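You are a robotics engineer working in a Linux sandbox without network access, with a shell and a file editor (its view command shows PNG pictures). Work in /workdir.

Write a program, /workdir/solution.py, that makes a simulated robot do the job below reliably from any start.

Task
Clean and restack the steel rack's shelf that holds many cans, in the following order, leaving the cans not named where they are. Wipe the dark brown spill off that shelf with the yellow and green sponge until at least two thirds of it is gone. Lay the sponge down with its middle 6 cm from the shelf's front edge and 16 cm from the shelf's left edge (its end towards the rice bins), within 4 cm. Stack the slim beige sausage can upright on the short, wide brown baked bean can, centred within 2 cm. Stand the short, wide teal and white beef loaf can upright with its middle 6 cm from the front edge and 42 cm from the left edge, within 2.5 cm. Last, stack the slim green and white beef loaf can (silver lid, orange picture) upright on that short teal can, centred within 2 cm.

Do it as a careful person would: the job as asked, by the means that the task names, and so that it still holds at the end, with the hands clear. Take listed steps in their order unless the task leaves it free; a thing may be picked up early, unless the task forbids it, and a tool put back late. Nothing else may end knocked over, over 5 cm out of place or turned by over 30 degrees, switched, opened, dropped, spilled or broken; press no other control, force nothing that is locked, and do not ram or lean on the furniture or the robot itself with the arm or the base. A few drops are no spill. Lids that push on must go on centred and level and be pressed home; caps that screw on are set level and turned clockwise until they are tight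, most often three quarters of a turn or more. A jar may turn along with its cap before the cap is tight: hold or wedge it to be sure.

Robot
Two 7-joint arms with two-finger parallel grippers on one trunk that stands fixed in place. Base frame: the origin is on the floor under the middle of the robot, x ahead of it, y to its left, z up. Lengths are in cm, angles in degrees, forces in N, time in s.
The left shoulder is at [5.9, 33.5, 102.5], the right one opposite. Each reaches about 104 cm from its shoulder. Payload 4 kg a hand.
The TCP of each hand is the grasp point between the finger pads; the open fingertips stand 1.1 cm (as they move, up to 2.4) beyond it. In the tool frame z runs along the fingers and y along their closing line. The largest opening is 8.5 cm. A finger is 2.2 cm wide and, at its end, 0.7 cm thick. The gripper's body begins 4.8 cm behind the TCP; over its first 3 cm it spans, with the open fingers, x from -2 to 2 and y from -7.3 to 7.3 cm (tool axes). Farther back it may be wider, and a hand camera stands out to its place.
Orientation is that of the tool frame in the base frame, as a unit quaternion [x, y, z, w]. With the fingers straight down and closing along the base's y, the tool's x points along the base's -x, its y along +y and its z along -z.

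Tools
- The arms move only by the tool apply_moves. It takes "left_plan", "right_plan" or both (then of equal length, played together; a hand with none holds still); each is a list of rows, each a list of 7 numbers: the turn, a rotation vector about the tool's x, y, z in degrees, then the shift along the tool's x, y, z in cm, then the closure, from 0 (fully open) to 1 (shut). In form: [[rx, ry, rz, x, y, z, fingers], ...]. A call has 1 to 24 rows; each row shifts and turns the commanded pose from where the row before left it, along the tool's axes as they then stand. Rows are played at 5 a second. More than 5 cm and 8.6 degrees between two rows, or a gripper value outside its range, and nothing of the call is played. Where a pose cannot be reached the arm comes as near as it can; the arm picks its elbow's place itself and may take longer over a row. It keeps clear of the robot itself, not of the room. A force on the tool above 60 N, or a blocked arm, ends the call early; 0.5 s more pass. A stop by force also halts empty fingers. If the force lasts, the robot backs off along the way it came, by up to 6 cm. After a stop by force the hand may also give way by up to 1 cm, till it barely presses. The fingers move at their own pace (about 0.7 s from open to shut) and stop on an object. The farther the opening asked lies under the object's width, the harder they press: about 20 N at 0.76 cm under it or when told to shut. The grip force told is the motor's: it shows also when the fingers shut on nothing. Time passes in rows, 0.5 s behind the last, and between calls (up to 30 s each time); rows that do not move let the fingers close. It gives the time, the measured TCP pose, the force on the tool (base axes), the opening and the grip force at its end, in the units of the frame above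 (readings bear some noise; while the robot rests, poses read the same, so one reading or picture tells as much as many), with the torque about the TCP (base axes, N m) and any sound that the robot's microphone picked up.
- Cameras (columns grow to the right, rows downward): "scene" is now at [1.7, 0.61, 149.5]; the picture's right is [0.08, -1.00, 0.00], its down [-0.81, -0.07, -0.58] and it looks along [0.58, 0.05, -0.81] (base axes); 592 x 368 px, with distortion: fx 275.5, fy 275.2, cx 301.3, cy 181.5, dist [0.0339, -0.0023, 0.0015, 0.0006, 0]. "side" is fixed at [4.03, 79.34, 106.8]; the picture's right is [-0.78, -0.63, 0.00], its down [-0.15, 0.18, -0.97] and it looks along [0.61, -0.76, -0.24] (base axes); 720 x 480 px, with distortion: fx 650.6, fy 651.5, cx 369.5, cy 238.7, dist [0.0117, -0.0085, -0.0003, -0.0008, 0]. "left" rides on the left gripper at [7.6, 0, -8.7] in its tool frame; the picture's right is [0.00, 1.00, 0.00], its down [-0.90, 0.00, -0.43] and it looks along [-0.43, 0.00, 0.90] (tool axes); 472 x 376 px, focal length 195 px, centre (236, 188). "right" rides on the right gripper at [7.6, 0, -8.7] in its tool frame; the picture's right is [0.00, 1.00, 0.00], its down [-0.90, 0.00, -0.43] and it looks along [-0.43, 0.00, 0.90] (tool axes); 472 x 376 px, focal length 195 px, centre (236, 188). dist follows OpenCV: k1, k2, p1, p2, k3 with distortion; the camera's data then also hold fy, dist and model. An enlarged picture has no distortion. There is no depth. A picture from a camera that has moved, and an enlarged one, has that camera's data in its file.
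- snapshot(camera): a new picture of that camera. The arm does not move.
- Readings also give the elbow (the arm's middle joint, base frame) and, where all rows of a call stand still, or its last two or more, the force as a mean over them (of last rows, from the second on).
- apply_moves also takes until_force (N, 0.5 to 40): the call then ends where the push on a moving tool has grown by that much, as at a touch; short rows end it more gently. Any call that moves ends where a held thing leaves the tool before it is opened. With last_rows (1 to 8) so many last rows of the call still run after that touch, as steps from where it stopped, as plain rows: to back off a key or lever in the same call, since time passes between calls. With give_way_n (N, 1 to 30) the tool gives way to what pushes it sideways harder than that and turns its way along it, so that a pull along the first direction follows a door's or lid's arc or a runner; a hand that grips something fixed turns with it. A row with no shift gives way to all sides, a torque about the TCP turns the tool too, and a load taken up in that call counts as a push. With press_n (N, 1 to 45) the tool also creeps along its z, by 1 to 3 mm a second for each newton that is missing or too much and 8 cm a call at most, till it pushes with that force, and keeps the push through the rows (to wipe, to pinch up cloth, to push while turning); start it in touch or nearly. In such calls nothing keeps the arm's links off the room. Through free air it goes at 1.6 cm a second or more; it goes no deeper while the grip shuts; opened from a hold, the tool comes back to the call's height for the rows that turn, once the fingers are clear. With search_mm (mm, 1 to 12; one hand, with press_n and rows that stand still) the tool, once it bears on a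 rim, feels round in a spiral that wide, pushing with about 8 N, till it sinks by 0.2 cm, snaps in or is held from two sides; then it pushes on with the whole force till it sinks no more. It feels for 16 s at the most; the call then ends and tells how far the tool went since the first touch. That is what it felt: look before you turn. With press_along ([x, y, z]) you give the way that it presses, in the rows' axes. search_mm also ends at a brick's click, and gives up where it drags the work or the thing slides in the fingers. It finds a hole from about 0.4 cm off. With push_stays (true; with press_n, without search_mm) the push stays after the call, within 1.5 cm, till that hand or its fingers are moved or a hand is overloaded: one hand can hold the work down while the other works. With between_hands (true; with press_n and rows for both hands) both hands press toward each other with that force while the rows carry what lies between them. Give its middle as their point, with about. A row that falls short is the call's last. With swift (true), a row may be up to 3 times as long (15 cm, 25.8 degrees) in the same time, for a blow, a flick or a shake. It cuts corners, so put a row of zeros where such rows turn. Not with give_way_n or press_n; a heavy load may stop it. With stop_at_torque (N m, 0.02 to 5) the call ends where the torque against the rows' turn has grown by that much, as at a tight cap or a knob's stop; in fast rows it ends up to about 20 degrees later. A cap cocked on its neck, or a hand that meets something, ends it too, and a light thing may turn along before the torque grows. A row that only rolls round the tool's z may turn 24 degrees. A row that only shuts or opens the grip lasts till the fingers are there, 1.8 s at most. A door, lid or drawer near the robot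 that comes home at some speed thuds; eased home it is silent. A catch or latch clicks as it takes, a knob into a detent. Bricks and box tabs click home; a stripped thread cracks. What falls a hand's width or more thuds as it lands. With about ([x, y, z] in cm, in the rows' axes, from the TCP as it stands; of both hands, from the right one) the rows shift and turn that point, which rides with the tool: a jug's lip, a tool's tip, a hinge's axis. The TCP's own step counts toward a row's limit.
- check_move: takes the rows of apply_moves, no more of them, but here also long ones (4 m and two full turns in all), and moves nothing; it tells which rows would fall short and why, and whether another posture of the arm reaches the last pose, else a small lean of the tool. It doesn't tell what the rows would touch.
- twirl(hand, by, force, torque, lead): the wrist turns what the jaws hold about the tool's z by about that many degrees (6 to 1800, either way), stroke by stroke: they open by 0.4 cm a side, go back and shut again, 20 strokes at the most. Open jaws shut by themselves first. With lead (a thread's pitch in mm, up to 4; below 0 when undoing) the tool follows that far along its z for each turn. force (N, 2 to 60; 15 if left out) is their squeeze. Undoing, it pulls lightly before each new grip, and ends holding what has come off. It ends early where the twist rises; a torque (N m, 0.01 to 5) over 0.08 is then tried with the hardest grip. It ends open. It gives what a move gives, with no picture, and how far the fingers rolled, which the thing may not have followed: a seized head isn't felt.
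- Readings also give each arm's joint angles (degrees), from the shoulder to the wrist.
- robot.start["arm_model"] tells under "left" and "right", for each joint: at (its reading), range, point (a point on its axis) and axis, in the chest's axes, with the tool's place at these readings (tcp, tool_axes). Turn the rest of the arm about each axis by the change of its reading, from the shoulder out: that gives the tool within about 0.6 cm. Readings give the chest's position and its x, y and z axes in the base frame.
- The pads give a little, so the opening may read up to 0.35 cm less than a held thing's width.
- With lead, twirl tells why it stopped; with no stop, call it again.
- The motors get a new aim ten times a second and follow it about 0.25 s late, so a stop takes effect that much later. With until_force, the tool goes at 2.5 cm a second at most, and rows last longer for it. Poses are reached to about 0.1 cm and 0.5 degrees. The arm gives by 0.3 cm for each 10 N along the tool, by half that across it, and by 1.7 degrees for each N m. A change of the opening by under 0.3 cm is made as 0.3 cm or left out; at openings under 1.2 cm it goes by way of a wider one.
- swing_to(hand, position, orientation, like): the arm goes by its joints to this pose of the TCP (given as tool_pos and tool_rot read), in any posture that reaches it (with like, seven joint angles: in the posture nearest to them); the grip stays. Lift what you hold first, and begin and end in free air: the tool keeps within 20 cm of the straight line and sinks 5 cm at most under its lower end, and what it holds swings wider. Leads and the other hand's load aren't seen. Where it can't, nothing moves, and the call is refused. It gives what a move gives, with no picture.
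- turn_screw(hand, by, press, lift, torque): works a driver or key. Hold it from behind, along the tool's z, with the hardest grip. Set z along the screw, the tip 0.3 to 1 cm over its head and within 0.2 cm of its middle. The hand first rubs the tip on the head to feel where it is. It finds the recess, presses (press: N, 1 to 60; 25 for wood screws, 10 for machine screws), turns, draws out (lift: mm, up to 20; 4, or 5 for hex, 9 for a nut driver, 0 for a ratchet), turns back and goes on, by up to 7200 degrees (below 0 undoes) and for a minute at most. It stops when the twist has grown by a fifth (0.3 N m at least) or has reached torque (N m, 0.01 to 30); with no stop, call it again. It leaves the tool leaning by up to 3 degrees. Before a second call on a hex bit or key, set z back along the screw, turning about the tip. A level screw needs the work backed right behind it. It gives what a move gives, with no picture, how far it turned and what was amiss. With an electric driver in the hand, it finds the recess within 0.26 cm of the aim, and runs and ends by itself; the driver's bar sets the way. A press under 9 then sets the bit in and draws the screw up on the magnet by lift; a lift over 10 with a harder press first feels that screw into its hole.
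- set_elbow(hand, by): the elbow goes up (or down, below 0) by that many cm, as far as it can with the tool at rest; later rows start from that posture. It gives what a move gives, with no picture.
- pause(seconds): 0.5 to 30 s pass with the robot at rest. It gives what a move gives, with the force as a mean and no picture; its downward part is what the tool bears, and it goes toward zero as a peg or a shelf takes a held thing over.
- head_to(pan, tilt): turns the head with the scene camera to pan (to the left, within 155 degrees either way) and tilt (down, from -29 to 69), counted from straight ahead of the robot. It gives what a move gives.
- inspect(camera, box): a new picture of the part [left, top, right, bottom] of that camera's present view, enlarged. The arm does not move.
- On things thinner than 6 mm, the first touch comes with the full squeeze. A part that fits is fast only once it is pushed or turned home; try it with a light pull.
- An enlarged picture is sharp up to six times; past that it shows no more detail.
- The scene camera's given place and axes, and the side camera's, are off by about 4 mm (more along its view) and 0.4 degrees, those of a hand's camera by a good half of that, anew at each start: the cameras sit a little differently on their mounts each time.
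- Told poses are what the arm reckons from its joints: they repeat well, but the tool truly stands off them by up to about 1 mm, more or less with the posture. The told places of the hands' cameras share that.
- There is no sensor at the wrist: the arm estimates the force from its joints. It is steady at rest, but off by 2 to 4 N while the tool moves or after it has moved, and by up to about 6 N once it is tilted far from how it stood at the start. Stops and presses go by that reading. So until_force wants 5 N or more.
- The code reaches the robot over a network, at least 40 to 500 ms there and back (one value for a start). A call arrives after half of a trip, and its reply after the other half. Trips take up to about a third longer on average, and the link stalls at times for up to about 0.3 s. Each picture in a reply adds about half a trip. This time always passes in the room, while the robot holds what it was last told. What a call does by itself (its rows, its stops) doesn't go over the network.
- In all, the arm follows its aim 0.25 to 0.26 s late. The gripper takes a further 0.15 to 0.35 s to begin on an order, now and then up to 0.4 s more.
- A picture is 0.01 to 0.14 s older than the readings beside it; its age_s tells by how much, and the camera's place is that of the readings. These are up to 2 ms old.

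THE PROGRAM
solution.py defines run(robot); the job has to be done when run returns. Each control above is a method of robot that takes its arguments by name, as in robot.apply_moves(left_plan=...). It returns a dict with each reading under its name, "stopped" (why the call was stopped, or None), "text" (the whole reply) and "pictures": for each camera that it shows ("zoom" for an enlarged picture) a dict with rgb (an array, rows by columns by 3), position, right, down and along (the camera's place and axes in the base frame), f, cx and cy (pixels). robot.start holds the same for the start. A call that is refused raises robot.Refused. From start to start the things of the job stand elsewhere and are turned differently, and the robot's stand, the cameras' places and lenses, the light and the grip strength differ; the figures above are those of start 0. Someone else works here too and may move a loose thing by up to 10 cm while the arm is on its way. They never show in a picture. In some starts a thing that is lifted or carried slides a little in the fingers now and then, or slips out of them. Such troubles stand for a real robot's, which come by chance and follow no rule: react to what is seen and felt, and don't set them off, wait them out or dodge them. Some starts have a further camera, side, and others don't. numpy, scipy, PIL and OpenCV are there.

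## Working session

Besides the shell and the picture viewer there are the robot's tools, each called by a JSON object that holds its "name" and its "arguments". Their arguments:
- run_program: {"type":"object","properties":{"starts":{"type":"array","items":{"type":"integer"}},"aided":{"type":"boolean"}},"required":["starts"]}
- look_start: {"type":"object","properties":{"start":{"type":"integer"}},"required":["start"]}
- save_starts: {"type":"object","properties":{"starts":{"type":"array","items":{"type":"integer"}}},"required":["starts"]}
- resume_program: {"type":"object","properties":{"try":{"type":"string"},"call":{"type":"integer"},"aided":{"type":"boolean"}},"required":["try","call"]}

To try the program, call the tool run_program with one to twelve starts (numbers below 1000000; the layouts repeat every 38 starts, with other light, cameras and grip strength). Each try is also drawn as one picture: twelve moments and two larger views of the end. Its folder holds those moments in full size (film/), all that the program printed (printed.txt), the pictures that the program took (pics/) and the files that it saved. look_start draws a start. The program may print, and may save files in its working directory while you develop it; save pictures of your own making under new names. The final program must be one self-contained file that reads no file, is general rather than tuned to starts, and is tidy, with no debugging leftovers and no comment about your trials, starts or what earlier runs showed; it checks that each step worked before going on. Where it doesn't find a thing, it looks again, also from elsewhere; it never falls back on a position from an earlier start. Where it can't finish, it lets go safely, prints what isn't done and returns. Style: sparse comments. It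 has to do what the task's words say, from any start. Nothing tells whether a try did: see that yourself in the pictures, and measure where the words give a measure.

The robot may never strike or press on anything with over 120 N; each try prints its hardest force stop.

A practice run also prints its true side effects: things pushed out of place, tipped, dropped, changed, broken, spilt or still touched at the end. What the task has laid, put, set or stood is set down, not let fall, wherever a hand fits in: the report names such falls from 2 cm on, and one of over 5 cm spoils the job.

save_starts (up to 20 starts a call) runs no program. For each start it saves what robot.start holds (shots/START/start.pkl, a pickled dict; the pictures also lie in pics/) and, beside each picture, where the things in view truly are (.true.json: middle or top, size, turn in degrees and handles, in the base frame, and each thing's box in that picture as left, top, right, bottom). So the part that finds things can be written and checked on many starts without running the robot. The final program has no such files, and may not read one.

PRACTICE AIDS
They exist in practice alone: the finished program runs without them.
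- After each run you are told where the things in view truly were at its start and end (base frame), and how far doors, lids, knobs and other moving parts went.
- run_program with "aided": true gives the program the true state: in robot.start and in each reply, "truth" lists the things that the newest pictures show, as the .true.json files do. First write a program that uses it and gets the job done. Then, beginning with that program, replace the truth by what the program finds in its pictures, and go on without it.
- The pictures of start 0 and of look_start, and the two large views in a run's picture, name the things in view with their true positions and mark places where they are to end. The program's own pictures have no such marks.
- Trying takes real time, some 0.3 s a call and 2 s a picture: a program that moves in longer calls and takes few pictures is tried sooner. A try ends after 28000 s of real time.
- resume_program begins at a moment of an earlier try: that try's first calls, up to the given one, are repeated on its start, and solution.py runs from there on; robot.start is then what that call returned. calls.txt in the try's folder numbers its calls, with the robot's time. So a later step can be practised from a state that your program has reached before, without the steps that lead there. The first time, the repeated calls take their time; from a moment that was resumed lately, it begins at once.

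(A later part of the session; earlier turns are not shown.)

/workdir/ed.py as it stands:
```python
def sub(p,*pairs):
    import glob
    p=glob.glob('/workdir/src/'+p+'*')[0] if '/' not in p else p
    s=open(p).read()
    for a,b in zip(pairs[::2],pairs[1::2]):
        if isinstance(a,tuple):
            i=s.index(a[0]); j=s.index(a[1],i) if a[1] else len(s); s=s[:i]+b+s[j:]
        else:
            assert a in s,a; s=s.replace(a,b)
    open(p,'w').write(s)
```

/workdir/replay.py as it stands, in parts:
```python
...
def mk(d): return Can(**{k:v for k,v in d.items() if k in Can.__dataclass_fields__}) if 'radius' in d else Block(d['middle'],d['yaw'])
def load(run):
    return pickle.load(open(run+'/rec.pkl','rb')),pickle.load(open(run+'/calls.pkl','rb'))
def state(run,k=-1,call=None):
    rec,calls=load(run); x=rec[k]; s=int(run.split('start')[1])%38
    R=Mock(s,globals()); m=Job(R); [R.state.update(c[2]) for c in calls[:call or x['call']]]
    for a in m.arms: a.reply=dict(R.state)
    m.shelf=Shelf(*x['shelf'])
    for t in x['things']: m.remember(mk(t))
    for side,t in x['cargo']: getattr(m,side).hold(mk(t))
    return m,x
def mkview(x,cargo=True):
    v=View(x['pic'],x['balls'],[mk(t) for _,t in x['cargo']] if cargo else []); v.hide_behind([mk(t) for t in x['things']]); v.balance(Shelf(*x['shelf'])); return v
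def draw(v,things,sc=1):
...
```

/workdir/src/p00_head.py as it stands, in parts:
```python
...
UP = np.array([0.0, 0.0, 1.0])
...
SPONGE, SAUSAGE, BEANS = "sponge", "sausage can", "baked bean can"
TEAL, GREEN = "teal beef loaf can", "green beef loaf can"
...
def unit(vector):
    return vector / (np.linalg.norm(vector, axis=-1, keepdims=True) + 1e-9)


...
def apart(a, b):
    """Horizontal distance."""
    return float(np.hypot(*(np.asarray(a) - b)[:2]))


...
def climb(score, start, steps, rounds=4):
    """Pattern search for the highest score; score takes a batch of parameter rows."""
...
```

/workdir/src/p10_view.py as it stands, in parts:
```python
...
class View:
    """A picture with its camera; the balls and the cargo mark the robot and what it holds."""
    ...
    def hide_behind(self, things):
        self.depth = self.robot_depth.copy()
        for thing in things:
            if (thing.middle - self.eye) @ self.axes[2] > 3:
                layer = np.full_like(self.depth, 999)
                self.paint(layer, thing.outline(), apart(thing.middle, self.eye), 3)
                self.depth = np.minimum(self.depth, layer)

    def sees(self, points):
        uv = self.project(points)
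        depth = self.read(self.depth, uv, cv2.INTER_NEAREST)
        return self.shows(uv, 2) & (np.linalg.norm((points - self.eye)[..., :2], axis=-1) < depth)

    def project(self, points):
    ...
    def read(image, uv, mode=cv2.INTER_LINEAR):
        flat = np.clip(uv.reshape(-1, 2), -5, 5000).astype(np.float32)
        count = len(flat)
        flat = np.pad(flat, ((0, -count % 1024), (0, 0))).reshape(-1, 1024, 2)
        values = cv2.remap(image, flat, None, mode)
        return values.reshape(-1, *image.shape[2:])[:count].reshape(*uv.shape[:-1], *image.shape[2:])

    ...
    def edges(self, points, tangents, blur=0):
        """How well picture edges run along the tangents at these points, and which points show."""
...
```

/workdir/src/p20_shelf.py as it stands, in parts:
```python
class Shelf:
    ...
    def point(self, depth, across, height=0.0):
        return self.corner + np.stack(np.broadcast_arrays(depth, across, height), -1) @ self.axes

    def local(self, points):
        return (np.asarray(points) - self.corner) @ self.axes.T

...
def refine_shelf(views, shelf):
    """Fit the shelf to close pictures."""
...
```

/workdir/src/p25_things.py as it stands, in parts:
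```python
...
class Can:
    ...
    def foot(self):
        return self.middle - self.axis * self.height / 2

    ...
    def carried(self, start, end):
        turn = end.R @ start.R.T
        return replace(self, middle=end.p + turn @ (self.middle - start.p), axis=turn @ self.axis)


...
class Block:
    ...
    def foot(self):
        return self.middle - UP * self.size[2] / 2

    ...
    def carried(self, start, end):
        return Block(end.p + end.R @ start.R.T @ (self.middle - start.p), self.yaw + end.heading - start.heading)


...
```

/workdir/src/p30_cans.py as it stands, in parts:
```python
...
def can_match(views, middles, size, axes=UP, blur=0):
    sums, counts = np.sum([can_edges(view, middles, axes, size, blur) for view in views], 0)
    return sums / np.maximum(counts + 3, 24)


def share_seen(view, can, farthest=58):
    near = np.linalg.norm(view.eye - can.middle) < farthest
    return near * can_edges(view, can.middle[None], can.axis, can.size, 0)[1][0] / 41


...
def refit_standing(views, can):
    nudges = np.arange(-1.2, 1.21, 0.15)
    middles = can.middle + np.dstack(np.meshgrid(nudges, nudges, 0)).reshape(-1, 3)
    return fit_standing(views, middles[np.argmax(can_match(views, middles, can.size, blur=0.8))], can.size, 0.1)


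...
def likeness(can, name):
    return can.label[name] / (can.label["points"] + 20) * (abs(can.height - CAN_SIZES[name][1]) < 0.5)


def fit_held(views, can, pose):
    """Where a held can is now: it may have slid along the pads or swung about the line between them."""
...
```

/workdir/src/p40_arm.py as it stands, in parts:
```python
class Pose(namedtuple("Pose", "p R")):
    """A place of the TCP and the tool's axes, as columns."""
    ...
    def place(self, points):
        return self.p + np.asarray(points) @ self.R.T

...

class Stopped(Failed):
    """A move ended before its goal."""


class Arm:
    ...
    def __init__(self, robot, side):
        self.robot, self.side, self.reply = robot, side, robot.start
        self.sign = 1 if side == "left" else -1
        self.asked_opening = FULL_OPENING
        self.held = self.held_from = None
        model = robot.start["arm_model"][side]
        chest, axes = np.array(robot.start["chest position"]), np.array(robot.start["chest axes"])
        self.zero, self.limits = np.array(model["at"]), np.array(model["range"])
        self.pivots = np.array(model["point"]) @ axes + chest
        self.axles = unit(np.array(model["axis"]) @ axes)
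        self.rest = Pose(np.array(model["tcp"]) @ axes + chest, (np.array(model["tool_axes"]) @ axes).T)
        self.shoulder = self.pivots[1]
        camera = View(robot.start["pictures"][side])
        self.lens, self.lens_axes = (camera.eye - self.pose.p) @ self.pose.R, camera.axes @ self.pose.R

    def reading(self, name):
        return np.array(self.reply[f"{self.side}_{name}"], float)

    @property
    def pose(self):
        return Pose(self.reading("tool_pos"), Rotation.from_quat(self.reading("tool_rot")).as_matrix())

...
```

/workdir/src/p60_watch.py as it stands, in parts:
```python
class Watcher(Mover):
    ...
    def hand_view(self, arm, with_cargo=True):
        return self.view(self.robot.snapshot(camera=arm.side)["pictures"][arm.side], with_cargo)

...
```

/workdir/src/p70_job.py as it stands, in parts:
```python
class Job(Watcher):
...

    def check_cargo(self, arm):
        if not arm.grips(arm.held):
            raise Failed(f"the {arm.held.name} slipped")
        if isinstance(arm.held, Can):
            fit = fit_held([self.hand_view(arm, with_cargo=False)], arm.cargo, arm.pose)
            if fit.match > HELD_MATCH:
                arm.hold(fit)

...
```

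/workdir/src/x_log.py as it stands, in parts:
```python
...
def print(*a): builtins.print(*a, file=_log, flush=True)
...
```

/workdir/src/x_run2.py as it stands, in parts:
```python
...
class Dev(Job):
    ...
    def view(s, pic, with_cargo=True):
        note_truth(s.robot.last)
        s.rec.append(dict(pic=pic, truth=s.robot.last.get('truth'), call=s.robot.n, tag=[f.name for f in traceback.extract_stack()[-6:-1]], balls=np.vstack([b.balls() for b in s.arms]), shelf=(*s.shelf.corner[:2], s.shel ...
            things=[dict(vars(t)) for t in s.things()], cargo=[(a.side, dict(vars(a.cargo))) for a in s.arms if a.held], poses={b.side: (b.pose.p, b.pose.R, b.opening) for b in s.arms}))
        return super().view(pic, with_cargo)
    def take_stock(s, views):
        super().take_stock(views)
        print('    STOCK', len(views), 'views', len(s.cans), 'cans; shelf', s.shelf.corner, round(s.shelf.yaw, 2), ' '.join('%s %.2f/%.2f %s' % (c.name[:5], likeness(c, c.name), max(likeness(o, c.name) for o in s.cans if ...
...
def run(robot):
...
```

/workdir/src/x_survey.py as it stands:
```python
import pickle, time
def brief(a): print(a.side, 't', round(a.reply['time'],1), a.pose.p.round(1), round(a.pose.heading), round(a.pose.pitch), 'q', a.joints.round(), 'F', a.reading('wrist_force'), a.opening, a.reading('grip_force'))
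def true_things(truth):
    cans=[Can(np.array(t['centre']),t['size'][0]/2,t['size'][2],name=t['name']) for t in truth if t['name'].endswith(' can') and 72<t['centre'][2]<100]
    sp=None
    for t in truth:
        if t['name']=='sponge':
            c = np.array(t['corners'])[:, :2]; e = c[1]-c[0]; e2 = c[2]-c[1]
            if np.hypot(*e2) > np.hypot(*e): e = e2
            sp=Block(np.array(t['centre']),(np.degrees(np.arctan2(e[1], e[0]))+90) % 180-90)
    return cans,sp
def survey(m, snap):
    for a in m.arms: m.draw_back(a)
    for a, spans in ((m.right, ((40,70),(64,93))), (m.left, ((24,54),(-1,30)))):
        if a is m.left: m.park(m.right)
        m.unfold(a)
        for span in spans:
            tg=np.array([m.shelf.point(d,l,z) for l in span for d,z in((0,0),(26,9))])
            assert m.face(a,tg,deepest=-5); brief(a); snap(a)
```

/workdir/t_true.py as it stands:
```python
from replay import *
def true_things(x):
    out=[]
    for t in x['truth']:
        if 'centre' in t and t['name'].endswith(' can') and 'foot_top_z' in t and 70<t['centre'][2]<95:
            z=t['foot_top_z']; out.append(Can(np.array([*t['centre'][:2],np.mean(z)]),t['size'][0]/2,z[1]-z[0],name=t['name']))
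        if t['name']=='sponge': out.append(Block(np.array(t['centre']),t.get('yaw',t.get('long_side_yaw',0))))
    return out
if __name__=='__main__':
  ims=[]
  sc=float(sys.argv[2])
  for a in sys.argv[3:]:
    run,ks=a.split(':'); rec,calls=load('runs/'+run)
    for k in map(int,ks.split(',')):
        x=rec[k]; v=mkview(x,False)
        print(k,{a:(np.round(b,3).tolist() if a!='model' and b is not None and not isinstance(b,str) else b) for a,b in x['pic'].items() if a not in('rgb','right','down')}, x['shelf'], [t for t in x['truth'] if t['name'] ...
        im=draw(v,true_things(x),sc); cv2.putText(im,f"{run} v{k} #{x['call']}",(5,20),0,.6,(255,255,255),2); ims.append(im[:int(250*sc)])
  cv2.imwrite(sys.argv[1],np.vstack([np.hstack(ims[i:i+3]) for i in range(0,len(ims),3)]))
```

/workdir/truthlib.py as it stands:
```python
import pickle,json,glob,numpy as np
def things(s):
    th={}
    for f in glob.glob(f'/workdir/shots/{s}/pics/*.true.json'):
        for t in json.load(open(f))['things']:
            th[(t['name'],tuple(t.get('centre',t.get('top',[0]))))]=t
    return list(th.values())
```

```bash
cd /workdir && python - <<'E'
from ed import sub
sub('p40','''class Stopped(Failed):''','''# Straight edges of one half of the open gripper as its camera sees them: both ends, in the tool frame.
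GRIPPER_EDGES = np.array([
    (-1.16, -4.33, 1.04, -1.17, -4.30, -2.50), (0.94, -4.14, 0.84, -0.96, -4.29, 1.14),
    (0.91, -5.42, -0.56, 0.94, -5.40, -2.42), (1.81, -3.07, -4.75, 1.80, -2.04, -5.96),
    (1.89, -3.81, -5.63, 1.89, -3.26, -6.29), (1.22, -7.26, -4.75, 1.23, -7.33, -4.15),
    (-0.86, -5.98, -4.19, -0.83, -5.83, -5.17), (0.97, -6.41, -3.52, 0.98, -5.82, -3.31),
    (1.28, -1.45, -4.96, 1.27, -0.74, -4.98), (1.22, -0.68, -4.97, 1.23, -0.08, -5.13)]).reshape(-1, 2, 3)


def mount_error(view, pose):
    """How far a hand camera sits from its told place, in its own axes, going by the open gripper in its picture."""
    ends = pose.place(np.vstack([GRIPPER_EDGES, GRIPPER_EDGES * (1, -1, 1)]))
    points, tangents = np.linspace(ends[:, 0], ends[:, 1], 8), unit(ends[:, 1] - ends[:, 0])

    def score(rows, blur=0):
        match, shown = view.edges(points - (rows @ view.axes)[:, None, None], tangents, blur)
        return match.sum((1, 2)) / (shown.sum((1, 2)) + 10)

    rows = np.array(list(itertools.product(np.arange(-1.4, 1.41, 0.2), repeat=3)))
    error, match = climb(score, rows[np.argmax(score(rows, 2.0))], (0.1, 0.1, 0.1), 5)
    return error * (match > 0.5)


class Stopped(Failed):''',
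'''        self.lens, self.lens_axes = (camera.eye - self.pose.p) @ self.pose.R, camera.axes @ self.pose.R
''','''        self.lens, self.lens_axes = (camera.eye - self.pose.p) @ self.pose.R, camera.axes @ self.pose.R
        self.mount_error = mount_error(camera, self.pose)

    def picture(self):
        pic = self.robot.snapshot(camera=self.side)["pictures"][self.side]
        return dict(pic, position=pic["position"] + self.mount_error @ (pic["right"], pic["down"], pic["along"]))
''')
sub('p60','self.view(self.robot.snapshot(camera=arm.side)["pictures"][arm.side], with_cargo)','self.view(arm.picture(), with_cargo)')
sub('./replay.py',('def load(run):','def state'),'''def load(run):
    rec,calls=pickle.load(open(run+'/rec.pkl','rb')),pickle.load(open(run+'/calls.pkl','rb'))
    if int(run.split('/')[-1][:3])<=10:
        st=pickle.load(open('/workdir/shots/%s/start.pkl'%run.split('start')[1],'rb'))
        for side in('left','right'):
            e=mount_error(View(st['pictures'][side]),Pose(np.array(st[side+'_tool_pos']),Rotation.from_quat(st[side+'_tool_rot']).as_matrix()))
            for x in rec:
                p=x['pic']
                if p['f']<200 and np.linalg.norm(np.array(p['position'])-x['poses'][side][0]-x['poses'][side][1]@(7.6,0,-8.7))<1.5: x['pic']=dict(p,position=p['position']+e@(p['right'],p['down'],p['along']))
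    for x in rec: x['side']=next((side for side in('left','right') if np.linalg.norm(np.array(x['pic']['position'])-x['poses'][side][0]-x['poses'][side][1]@(7.6,0,-8.7))<2),'head')
    return rec,calls
''')
E
cat > t_survey.py <<'E'
"""the survey of recorded runs, against the truth"""
from t_true import *
from truthlib import things as TT
def one(run):
    rec,_=load(run); m,x=state(run,0); m.cans=[]; m.sponge=None
    xs=[x for x in rec if 'survey' in x['tag']]; vs=[mkview(x) for x in xs]
    T={c.name:c for x in xs for c in true_things(x)}
    allT=[c for x in xs for c in true_things(x) if isinstance(c,Can)]
    top=[t for t in TT(int(run.split('start')[1])%38) if t['name']=='rack can shelf'][0]['top']
    m.shelf=refine_shelf(vs,m.shelf); m.take_stock(vs)
    e=[];bad=[]
    for c in m.cans:
        t=min(allT,key=lambda t:apart(t.middle,c.middle)); e.append(apart(t.middle,c.middle))
        if e[-1]>.6 or abs(t.height-c.height)>.5: bad.append((m.shelf.local(c.middle).round(1).tolist(),round(c.match,2),t.name))
    g=m.shelf.point(6,42)[:2]-(top[0]-9,top[1]+4)
    return f"{run[5:]} shelf {g} {m.shelf.yaw:.1f} n {len(m.cans)} match {min(c.match for c in m.cans):.2f} {np.mean([c.match for c in m.cans]):.2f} err {np.median(e):.2f} {max(e):.2f} "+' '.join('%s%.2f/%.2f'%(c.name[0],likeness(c,c.name),max(likeness(o,c.name) for o in m.cans if o is not c)) for c in m.cans if c.name)+f" sp {apart(m.sponge.middle,T['sponge'].middle):.1f} {bad}"
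if __name__=='__main__':
    from multiprocessing import Pool
    for o in Pool(2).imap(one,sys.argv[1:]): print(o.replace('np.float64',''))
E
time python t_survey.py runs/009* runs/010*
```

```text
009_start11 shelf [-0.14  0.04] -0.1 n 12 match 0.54 0.60 err 0.27 1.10 b0.70/0.18 g0.23/-0.00 s0.41/0.02 t0.28/0.00 sp 0.1 [([23.5, 86.1, 2.9], (0.56), 'tuna can')]
009_start20 shelf [ 0.  -0.4] 0.0 n 12 match 0.51 0.62 err 0.30 0.63 b0.55/0.16 g0.24/-0.00 s0.42/0.00 t0.29/0.00 sp 0.4 [([15.1, 76.2, 3.9], (0.59), 'family size beef loaf can')]
009_start24 shelf [-0.27 -0.14] 0.1 n 12 match 0.53 0.62 err 0.23 0.63 s0.42/0.01 g0.28/-0.00 t0.46/0.00 b0.62/0.13 sp 0.3 [([23.0, 10.9, 4.4], (0.71), 'chilli sardine can')]
009_start7 shelf [-0.06 -0.2 ] 0.0 n 12 match 0.52 0.58 err 0.26 0.91 b0.61/0.18 g0.27/-0.00 s0.48/0.07 t0.21/0.00 sp 0.4 [([22.6, 19.4, 4.4], (0.6), 'brine sardine can'), ([22.8, 11.4, 4.4], (0.58), 'chilli sardine can'), ([16.4, 7.0, 4.4], (0.52), 'tomato sardine can')]
010_start12 shelf [-0.04 -0.21] -0.1 n 12 match 0.48 0.59 err 0.17 0.46 b0.66/0.17 s0.44/0.02 t0.32/0.00 g0.23/-0.00 sp 0.3 []
010_start16 shelf [-0.06 -0.17] 0.1 n 12 match 0.49 0.61 err 0.21 0.73 b0.55/0.19 s0.42/0.01 t0.24/0.00 g0.25/-0.00 sp 0.4 [([22.9, 11.2, 4.4], (0.61), 'chilli sardine can'), ([16.4, 6.8, 4.4], (0.52), 'tomato sardine can')]
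010_start18 shelf [-0.13  0.02] -0.1 n 12 match 0.52 0.60 err 0.26 0.54 g0.29/-0.00 s0.42/0.01 t0.50/0.00 b0.58/0.12 sp 0.2 []
010_start2 shelf [-0.17 -0.18] -0.0 n 12 match 0.54 0.59 err 0.35 0.52 b0.56/0.18 g0.23/-0.00 s0.41/0.09 t0.21/0.00 sp 0.3 []
010_start20 shelf [-0.03 -0.26] -0.1 n 12 match 0.53 0.63 err 0.28 0.51 b0.55/0.15 g0.25/-0.00 s0.37/0.00 t0.30/0.00 sp 0.4 []
010_start24 shelf [-0.29 -0.18] 0.1 n 12 match 0.54 0.61 err 0.23 0.58 s0.42/0.01 g0.29/-0.00 t0.47/0.00 b0.63/0.13 sp 0.4 []
010_start31 shelf [-0.1 -0.2] -0.0 n 12 match 0.48 0.62 err 0.23 0.37 b0.67/0.17 g0.22/-0.00 s0.28/0.01 t0.21/0.00 sp 0.3 []
010_start36 shelf [ 0.01 -0.1 ] -0.0 n 12 match 0.56 0.63 err 0.10 0.26 b0.63/0.14 s0.45/0.01 g0.27/-0.00 t0.44/0.00 sp 0.1 []
010_start5 shelf [-0.1  -0.04] -0.1 n 12 match 0.58 0.63 err 0.08 0.25 b0.59/0.14 g0.26/-0.00 s0.44/0.00 t0.45/0.00 sp 0.0 []
010_start9 shelf [-0.05  0.01] -0.2 n 12 match 0.56 0.60 err 0.20 0.33 s0.33/0.00 b0.49/0.12 g0.25/-0.00 t0.43/0.00 sp 0.1 []
real	0m47.787s
user	1m31.207s
sys	0m2.715s
```

```bash
cd /workdir && cat > t_bias.py <<'E'
from t_true import *
import collections
D=collections.defaultdict(list); N=collections.defaultdict(list)
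for run in sys.argv[1:]:
    rec,_=load(run); row={'left':[],'right':[]}
    for x in rec[:45]:
        if x['side']=='head' or not x['truth']: continue
        v=mkview(x); cans=[c for c in true_things(x) if isinstance(c,Can) and c.foot[2]<72.5]
        for c in cans:
            v.hide_behind([o for o in cans if o is not c])
            if share_seen(v,c,36)>.6:
                f=refit_standing([v],c); ray=unit((c.middle-v.eye)*(1,1,0)); e=f.middle-c.middle; r=np.linalg.norm(c.middle-v.eye)
                item=(e@ray,np.cross(ray,e)[2],f.match); D[int(r//6)*6].append(item); row[x['side']].append(item); N[c.name].append(item)
    print(run,*[(s[0],len(a),np.median(a,0)) for s,a in row.items()])
for k in sorted(D): a=np.array(D[k]); print(k,len(a),np.median(a,0),np.percentile(abs(a[:,0]),[50,90,99,100]),np.percentile(a[:,2],[0,1,10]))
for k in sorted(N): a=np.array(N[k]); print(k,len(a),np.median(a,0),np.percentile(abs(a[:,0]),[50,90,99,100]),np.percentile(a[:,2],[0,1,10]))
E
time python t_bias.py runs/009* runs/010* | sed 's/array//g'
```

```text
runs/009_start11 ('l', 71, ([0.13, 0.08, 0.65])) ('r', 60, ([-0.26, -0.  ,  0.67]))
runs/009_start20 ('l', 29, ([ 0.05, -0.22,  0.65])) ('r', 25, ([ 0.2 , -0.01,  0.64]))
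runs/009_start24 ('l', 15, ([-0.47,  0.05,  0.67])) ('r', 12, ([-0.16, -0.04,  0.68]))
runs/009_start7 ('l', 52, ([-0.18, -0.17,  0.67])) ('r', 65, ([ 0.18, -0.05,  0.62]))
runs/010_start12 ('l', 53, ([ 0.09, -0.13,  0.64])) ('r', 58, ([0.09, 0.01, 0.66]))
runs/010_start16 ('l', 52, ([-0.14, -0.11,  0.62])) ('r', 64, ([-0.  ,  0.03,  0.65]))
runs/010_start18 ('l', 61, ([-0.41,  0.11,  0.63])) ('r', 44, ([-0.21,  0.07,  0.65]))
runs/010_start2 ('l', 48, ([ 0.04, -0.24,  0.64])) ('r', 78, ([0.01, 0.03, 0.65]))
runs/010_start20 ('l', 63, ([ 0.12, -0.21,  0.64])) ('r', 70, ([ 0.2, -0. ,  0.6]))
runs/010_start24 ('l', 48, ([-0.41, -0.01,  0.67])) ('r', 73, ([-0.1 ,  0.01,  0.67]))
runs/010_start31 ('l', 63, ([ 0.03, -0.12,  0.67])) ('r', 70, ([0.02, 0.08, 0.66]))
runs/010_start36 ('l', 58, ([0.04, 0.06, 0.64])) ('r', 57, ([ 0.02, -0.03,  0.64]))
runs/010_start5 ('l', 55, ([0.1 , 0.07, 0.62])) ('r', 41, ([-0.04, -0.01,  0.66]))
runs/010_start9 ('l', 62, ([0.16, 0.11, 0.62])) ('r', 80, ([-0.13,  0.12,  0.63]))
6 25 [0.05 0.   0.64] [0.07 0.16 0.19 0.2 ] [0.55 0.56 0.6 ]
12 68 [0.05 0.01 0.65] [0.1  0.27 0.36 0.36] [0.54 0.55 0.58]
18 220 [0.05 0.   0.65] [0.1  0.31 0.48 0.51] [0.38 0.42 0.52]
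24 494 [ 0.   -0.    0.64] [0.12 0.39 0.68 1.26] [0.4  0.46 0.54]
30 720 [-0.03  0.01  0.65] [0.18 0.49 0.89 1.73] [0.28 0.4  0.53]
baked bean can 224 [ 0.01 -0.01  0.65] [0.12 0.36 0.51 1.54] [0.38 0.39 0.48]
brine sardine can 215 [-0.04 -0.02  0.68] [0.16 0.57 1.17 1.73] [0.28 0.36 0.58]
chilli sardine can 36 [-0.06  0.04  0.69] [0.17 0.64 0.72 0.74] [0.56 0.57 0.63]
family size beef loaf can 131 [0.07 0.06 0.61] [0.12 0.29 0.46 0.55] [0.45 0.46 0.55]
green pea can 257 [-0.02  0.01  0.63] [0.11 0.38 0.79 1.26] [0.38 0.42 0.52]
mixed pea can 108 [-0.    0.03  0.75] [0.13 0.38 0.61 0.68] [0.59 0.62 0.69]
sausage can 99 [-0.03 -0.02  0.61] [0.13 0.4  0.48 0.67] [0.52 0.53 0.56]
small beef loaf can 223 [ 0.07 -0.06  0.62] [0.19 0.41 0.68 0.77] [0.46 0.47 0.52]
soy sauce sardine can 112 [ 0.03 -0.06  0.74] [0.17 0.43 0.66 0.68] [0.58 0.59 0.66]
tomato sardine can 69 [-0.06  0.04  0.59] [0.14 0.41 0.59 0.71] [0.42 0.47 0.54]
tuna can 53 [0.05 0.05 0.58] [0.21 0.51 0.93 0.96] [0.46 0.47 0.5 ]
real	0m26.155s
user	0m25.846s
sys	0m0.559s
```

```bash
cd /workdir && cat > t_held2.py <<'E'
from t_true import *
TN = {SAUSAGE: 'sausage can', BEANS: 'baked bean can', TEAL: 'family size beef loaf can', GREEN: 'small beef loaf can'}
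def texture(view,blur):
    key=('t',blur)
    if key not in view.__dict__.setdefault('tx',{}):
        image=16*np.sqrt(view.rgb.mean(2)+6)
        detail=cv2.GaussianBlur(image,(0,0),blur)-cv2.GaussianBlur(image,(0,0),3*blur)
        view.tx[key]=detail/(cv2.GaussianBlur(np.abs(detail),(0,0),4*blur)+1.5)
    return view.tx[key]
def skin(view,can):
    side = unit(np.cross(can.axis, view.eye - can.middle)); front=np.cross(side,can.axis)
    def ring(angles): a=np.radians(angles)[:,None]; return can.radius*(np.cos(a)*front+np.sin(a)*side)
    k=np.arange(700)
    lid=can.top-0.1*can.axis+ring(k*137.5)*np.sqrt(k/700)[:,None]
    wall=can.top+ring((k*0.618%1)*120-60)*.96-can.axis*can.height*(k/700)[:,None]
    P=np.vstack([lid,wall]); return P[view.sees(P)]
def fit2(first,can0,view,can,pose,turn,wo):
    P=skin(first,can0); uv0=first.project(P); rel=(P-can0.top)@turn.T
    ahead = np.cross(can.axis, pose.R[:, 1])
    def placed(rows):
        turns = Rotation.from_rotvec(np.radians(rows[:, 2:3]) * pose.R[:, 1])
        return can.top + rows[:, :1] * can.axis + rows[:, 1:2] * ahead+rows[:,3:]*pose.R[:,1], turns.as_matrix()
    def parts(rows,blur=1.0,every=1):
        tops,turns=placed(rows); Q=tops[:,None]+rel[::every]@turns.transpose(0,2,1); shown=view.sees(Q)
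        a=first.read(texture(first,blur),uv0[::every])*shown; b=view.read(texture(view,blur),view.project(Q))*shown
        ncc=(a*b).sum(1)/np.sqrt((a*a).sum(1)*(b*b).sum(1)+100)
        axes=turns@can.axis
        return ncc,can_match([view],tops-axes*can.height/2,can.size,axes,blur)
    def score(rows,*a):
        n,o=parts(rows,*a); return n+wo*o-np.linalg.norm(rows*(.01,.03,.004,0),axis=1)
    rows = np.array(list(itertools.product(np.arange(-5, 1.1, 0.25), np.arange(-2, 2.1, 0.25), range(-24, 25, 8),[0])))
    fits=[climb(score,rows[i],(.12,.12,3,.1),3) for i in np.argsort(-score(rows,2.0,3))[:4]]
    row,m=max(fits,key=lambda f:f[1]); tops,turns=placed(row[None]); ax=turns[0]@can.axis
    return replace(can,middle=tops[0]-ax*can.height/2,axis=ax),row,np.ravel(parts(row[None]))
for run in sys.argv[1:]:
    rec,_=load(run); ref=None
    for x in rec:
        if x['side']=='head': continue
        pose=Pose(*x['poses'][x['side']][:2])
        if x['tag'][-3]=='take': pre=x; ref=None
        if 'check_cargo' in x['tag']:
            c=mk(x['cargo'][0][1]); t=[t for t in true_things(x) if t.name==TN[c.name]][0]; tilt=[t for t in x['truth'] if t['name']==TN[c.name]][0]['tilt']; v=mkview(x,False); v.hide_behind([])
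            if ref is None:
                v0=mkview(pre,False); v0.hide_behind([]); p0=Pose(*pre['poses'][x['side']][:2]); t0=[t for t in true_things(pre) if t.name==TN[c.name]][0]
                c0=replace(c,middle=refit_standing([v0],t0).middle,axis=UP); cg=replace(c0,middle=c0.middle+p0.R[:,1]*(p0.R[:,1]@(p0.p-c0.middle)))
                ref=(v0,c0,cg,p0); firsttime=True
            v0,c0,cg,p0=ref; now=cg.carried(p0,pose); tt=time.time()
            f,row,pp=fit2(v0,c0,v,now,pose,pose.R@p0.R.T,1.0); tt=time.time()-tt
            o=fit_held([v],now,pose)
            print(run[5:],x['call'],c.name[:2],'true',t.middle-now.middle,tilt,'| new',f.middle-t.middle,round(row[2]),pp,'| old',o.middle-t.middle,round(o.match,2))
            if firsttime: ref=(v,f,f,pose); firsttime=False
print(tt)
E
time python t_held2.py runs/009_start{7,11} runs/010* > v/held.txt; python - <<'E'
import re,numpy as np
L=open('/workdir/v/held.txt').read().split('\n'); print(L[-2]); L=L[:-2]
A=[[np.linalg.norm(np.array(x.split(),float)) if len(x.split())==3 else float(x.split()[0]) for x in re.findall(r'\[([^\]]*)\]',l)] for l in L]
print(len(A),np.percentile(A,[0,10,50,90,100],axis=0).round(2))
for l,a in zip(L,A):
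    if a[0]>.45 or a[1]>.4 or a[3]>.9: print(l)
E
```

```text
Traceback (most recent call last):
  File "/workdir/t_held2.py", line 44, in <module>
    v0=mkview(pre,False); v0.hide_behind([]); p0=Pose(*pre['poses'][x['side']][:2]); t0=[t for t in true_things(pre) if t.name==TN[c.name]][0]
              ^^^
NameError: name 'pre' is not defined

real	0m0.586s
user	0m0.729s
sys	0m0.068s
Traceback (most recent call last):
  File "<stdin>", line 2, in <module>
IndexError: list index out of range
```

```bash
cd /workdir && sed -i "s/if x\['tag'\]\[-3\]=='take'/if 'take' in x['tag'] and 'glance' in x['tag']/" t_held2.py && cat > s_held.py <<'E'
import re,numpy as np
L=open('/workdir/v/held.txt').read().split('\n'); print(L[-2]); L=L[:-2]
A=[[np.linalg.norm(np.array(x.split(),float)) if len(x.split())==3 else float(x.split()[0]) for x in re.findall(r'\[([^\]]*)\]',l)] for l in L]
print(len(A),np.percentile(A,[0,10,50,90,100],axis=0).round(2))
for l,a in zip(L,A):
    if a[0]>.45 or a[1]>.4 or a[3]>.9: print(l)
E
time python t_held2.py runs/009_start{7,11} runs/010* > v/held.txt; python s_held.py
```

```text
0.46265077590942383
84 [[0.05 0.01 0.42 0.03]
 [0.07 0.06 0.61 0.08]
 [0.13 0.12 0.75 0.13]
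 [0.26 0.21 0.9  0.35]
 [4.   0.34 0.94 0.71]]
009_start7 108 te true [-0.13 -0.06 -0.88] 2 | new [ 0.01 -0.05  0.15] 0 [0.64 0.55] | old [0.08 0.05 0.06] 0.6
009_start11 160 gr true [ 0.37  0.   -1.86] 1 | new [ 0.01 -0.03  0.1 ] 1 [0.65 0.5 ] | old [ 0.11 -0.03 -0.09] 0.55
010_start2 75 sa true [-0.04 -0.04 -3.88] 2 | new [-0.2   0.09  0.13] -4 [0.55 0.52] | old [ 0.2   0.05 -0.3 ] 0.48
010_start2 77 sa true [-0.05 -0.12 -3.9 ] 2 | new [-0.25  0.15  0.14] -4 [0.53 0.53] | old [ 0.21  0.13 -0.34] 0.46
010_start2 81 sa true [-0.12 -0.15 -4.  ] 2 | new [-0.29  0.06  0.16] -4 [0.43 0.52] | old [ 0.09  0.12 -0.18] 0.49
real	0m43.890s
user	0m42.935s
sys	0m2.468s
```

```bash
cd /workdir && for s in 9 2; do grep -B4 -A8 GONE runs/010_start$s/log.txt | grep -v "^  #" | cut -c1-170; echo ==; done; grep -A22 "^  #69 " runs/010_start2/log.txt | cut -c1-170; grep -B8 -A3 "left the tool" runs/009_start7/log.txt | cut -c1-170 | head -30
```

```text
      true move family size beef loaf can [ 84.6 -26.7  76.1] -> [ 86.6 -19.6  76.1] 0
    glance r 32 GONE [('teal beef loaf can', [14.6, 76.2, 3.9])] te [-2.2 -6.4]
    STOCK 3 views 12 cans; shelf [69.83 50.28 72.2 ] -0.03 green 0.27/-0.04 [-0.2  0.1  0. ] baked 0.46/0.09 [-0.6 -0.2  0. ] sausa 0.39/0.00 [-0.3  0.2  0. ] teal  0.45/
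--
      true move family size beef loaf can [75.7  8.1 78.2] -> [75.8  8.1 76.1] 0
    sponge 0.92 [ 5.3 16.6] -9 err [-1.  -0.5  0. ]
    glance r 42 GONE [('green beef loaf can', [17.0, 30.7, 4.4])] te [-0.5  0.1]
    sponge 0.96 [ 6.1 16.1] 2 err [-0.2  0.   0. ]
    STOCK 3 views 12 cans; shelf [69.83 50.28 72.2 ] -0.03 green 0.28/-0.04 [ 0.2 -0.1  0. ] baked 0.50/0.11 [0.  0.1 0. ] sausa 0.39/0.00 [-0.3  0.2  0. ] teal  0.37/0.0
STEP stack the green beef loaf can on the teal beef loaf can
==
      true move small beef loaf can [77.  19.5 76.6] -> [79.  25.6 76.6] 0
    glance l 44 GONE [('green beef loaf can', [16.9, 30.3, 4.4])] gr [-2.1 -6.2] te [0.  0.2]
    sponge 0.97 [ 6.3 15.9] 2 err [ 0.3 -0.1  0. ]
    STOCK 3 views 12 cans; shelf [59.95 49.68 72.2 ] 0.05 baked 0.60/0.16 [-0.2 -0.1  0. ] sausa 0.40/0.06 [ 0.3 -0.3  0. ] teal  0.17/0.00 [ 0.2 -0.1  0. ] green 0.22/-0
==
  #63 133s(3) apply r 10 [ 59.6 -20.9  79.3] -30 20 q [48, 63, 7, 115, -75, -63, 1] F [-2.2, -0.3, 1.9] 8.52 0.0  
    glance r 19  sa [ 0.2 -0.1] te [0.4 0.1]
  #65 136s(3) apply r 7 [ 66.5 -24.9  77.1] -30 20 q [40, 67, 10, 107, -67, -59, 1] F [-4.7, 0.4, 1.4] 8.52 0.0  
    glance r 20  ba [ 0.2 -0.3] sa [ 0.1 -0.3] te [ 0.3 -0.3]
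  #67 139s(4) apply r 2 [ 66.5 -24.9  77.1] -30 20 q [40, 67, 10, 108, -67, -59, 1] F [-4.8, 0.3, 1.8] 5.36 25.5  
  #68 141s(3) apply r 2 [ 66.5 -24.9  78.9] -30 20 q [40, 65, 10, 109, -67, -59, 3] F [-4.7, 0.4, 1.8] 5.36 25.4  
  #69 142s(3) apply l 3 [57.1  0.7 82.2] -36 18 q [28, 61, 0, 129, 7, -83, 2] F [-2.0, -0.3, 0.7] 8.52 0.0  
    glance l 21  
  #71 145s(3) apply r 10 [ 69.4 -19.7  85.6] -16 20 q [39, 55, 12, 113, -51, -55, 4] F [-2.3, 1.4, 0.2] 0.0 13.9 stopped in row 6 (right hand): the held thing left the to
    TROUBLE stopped in row 6 (right hand): the held thing left the tool; the commanded pose is now the measured one
  #74 150s(2) apply r 2 [ 69.4 -19.7  85.6] -16 20 q [39, 55, 12, 113, -50, -55, 4] F [-2.5, 1.5, 0.6] 8.52 0.1  
  #75 152s(3) apply r 7 [ 46.  -19.3  85.2] -24 35 q [56, 41, 1, 136, -81, -54, 3] F [-2.8, 1.4, 1.2] 8.48 0.1  
      true move sausage can [ 66.3 -24.8  76.6] -> [ 67.9 -22.3  76.6] 0
```

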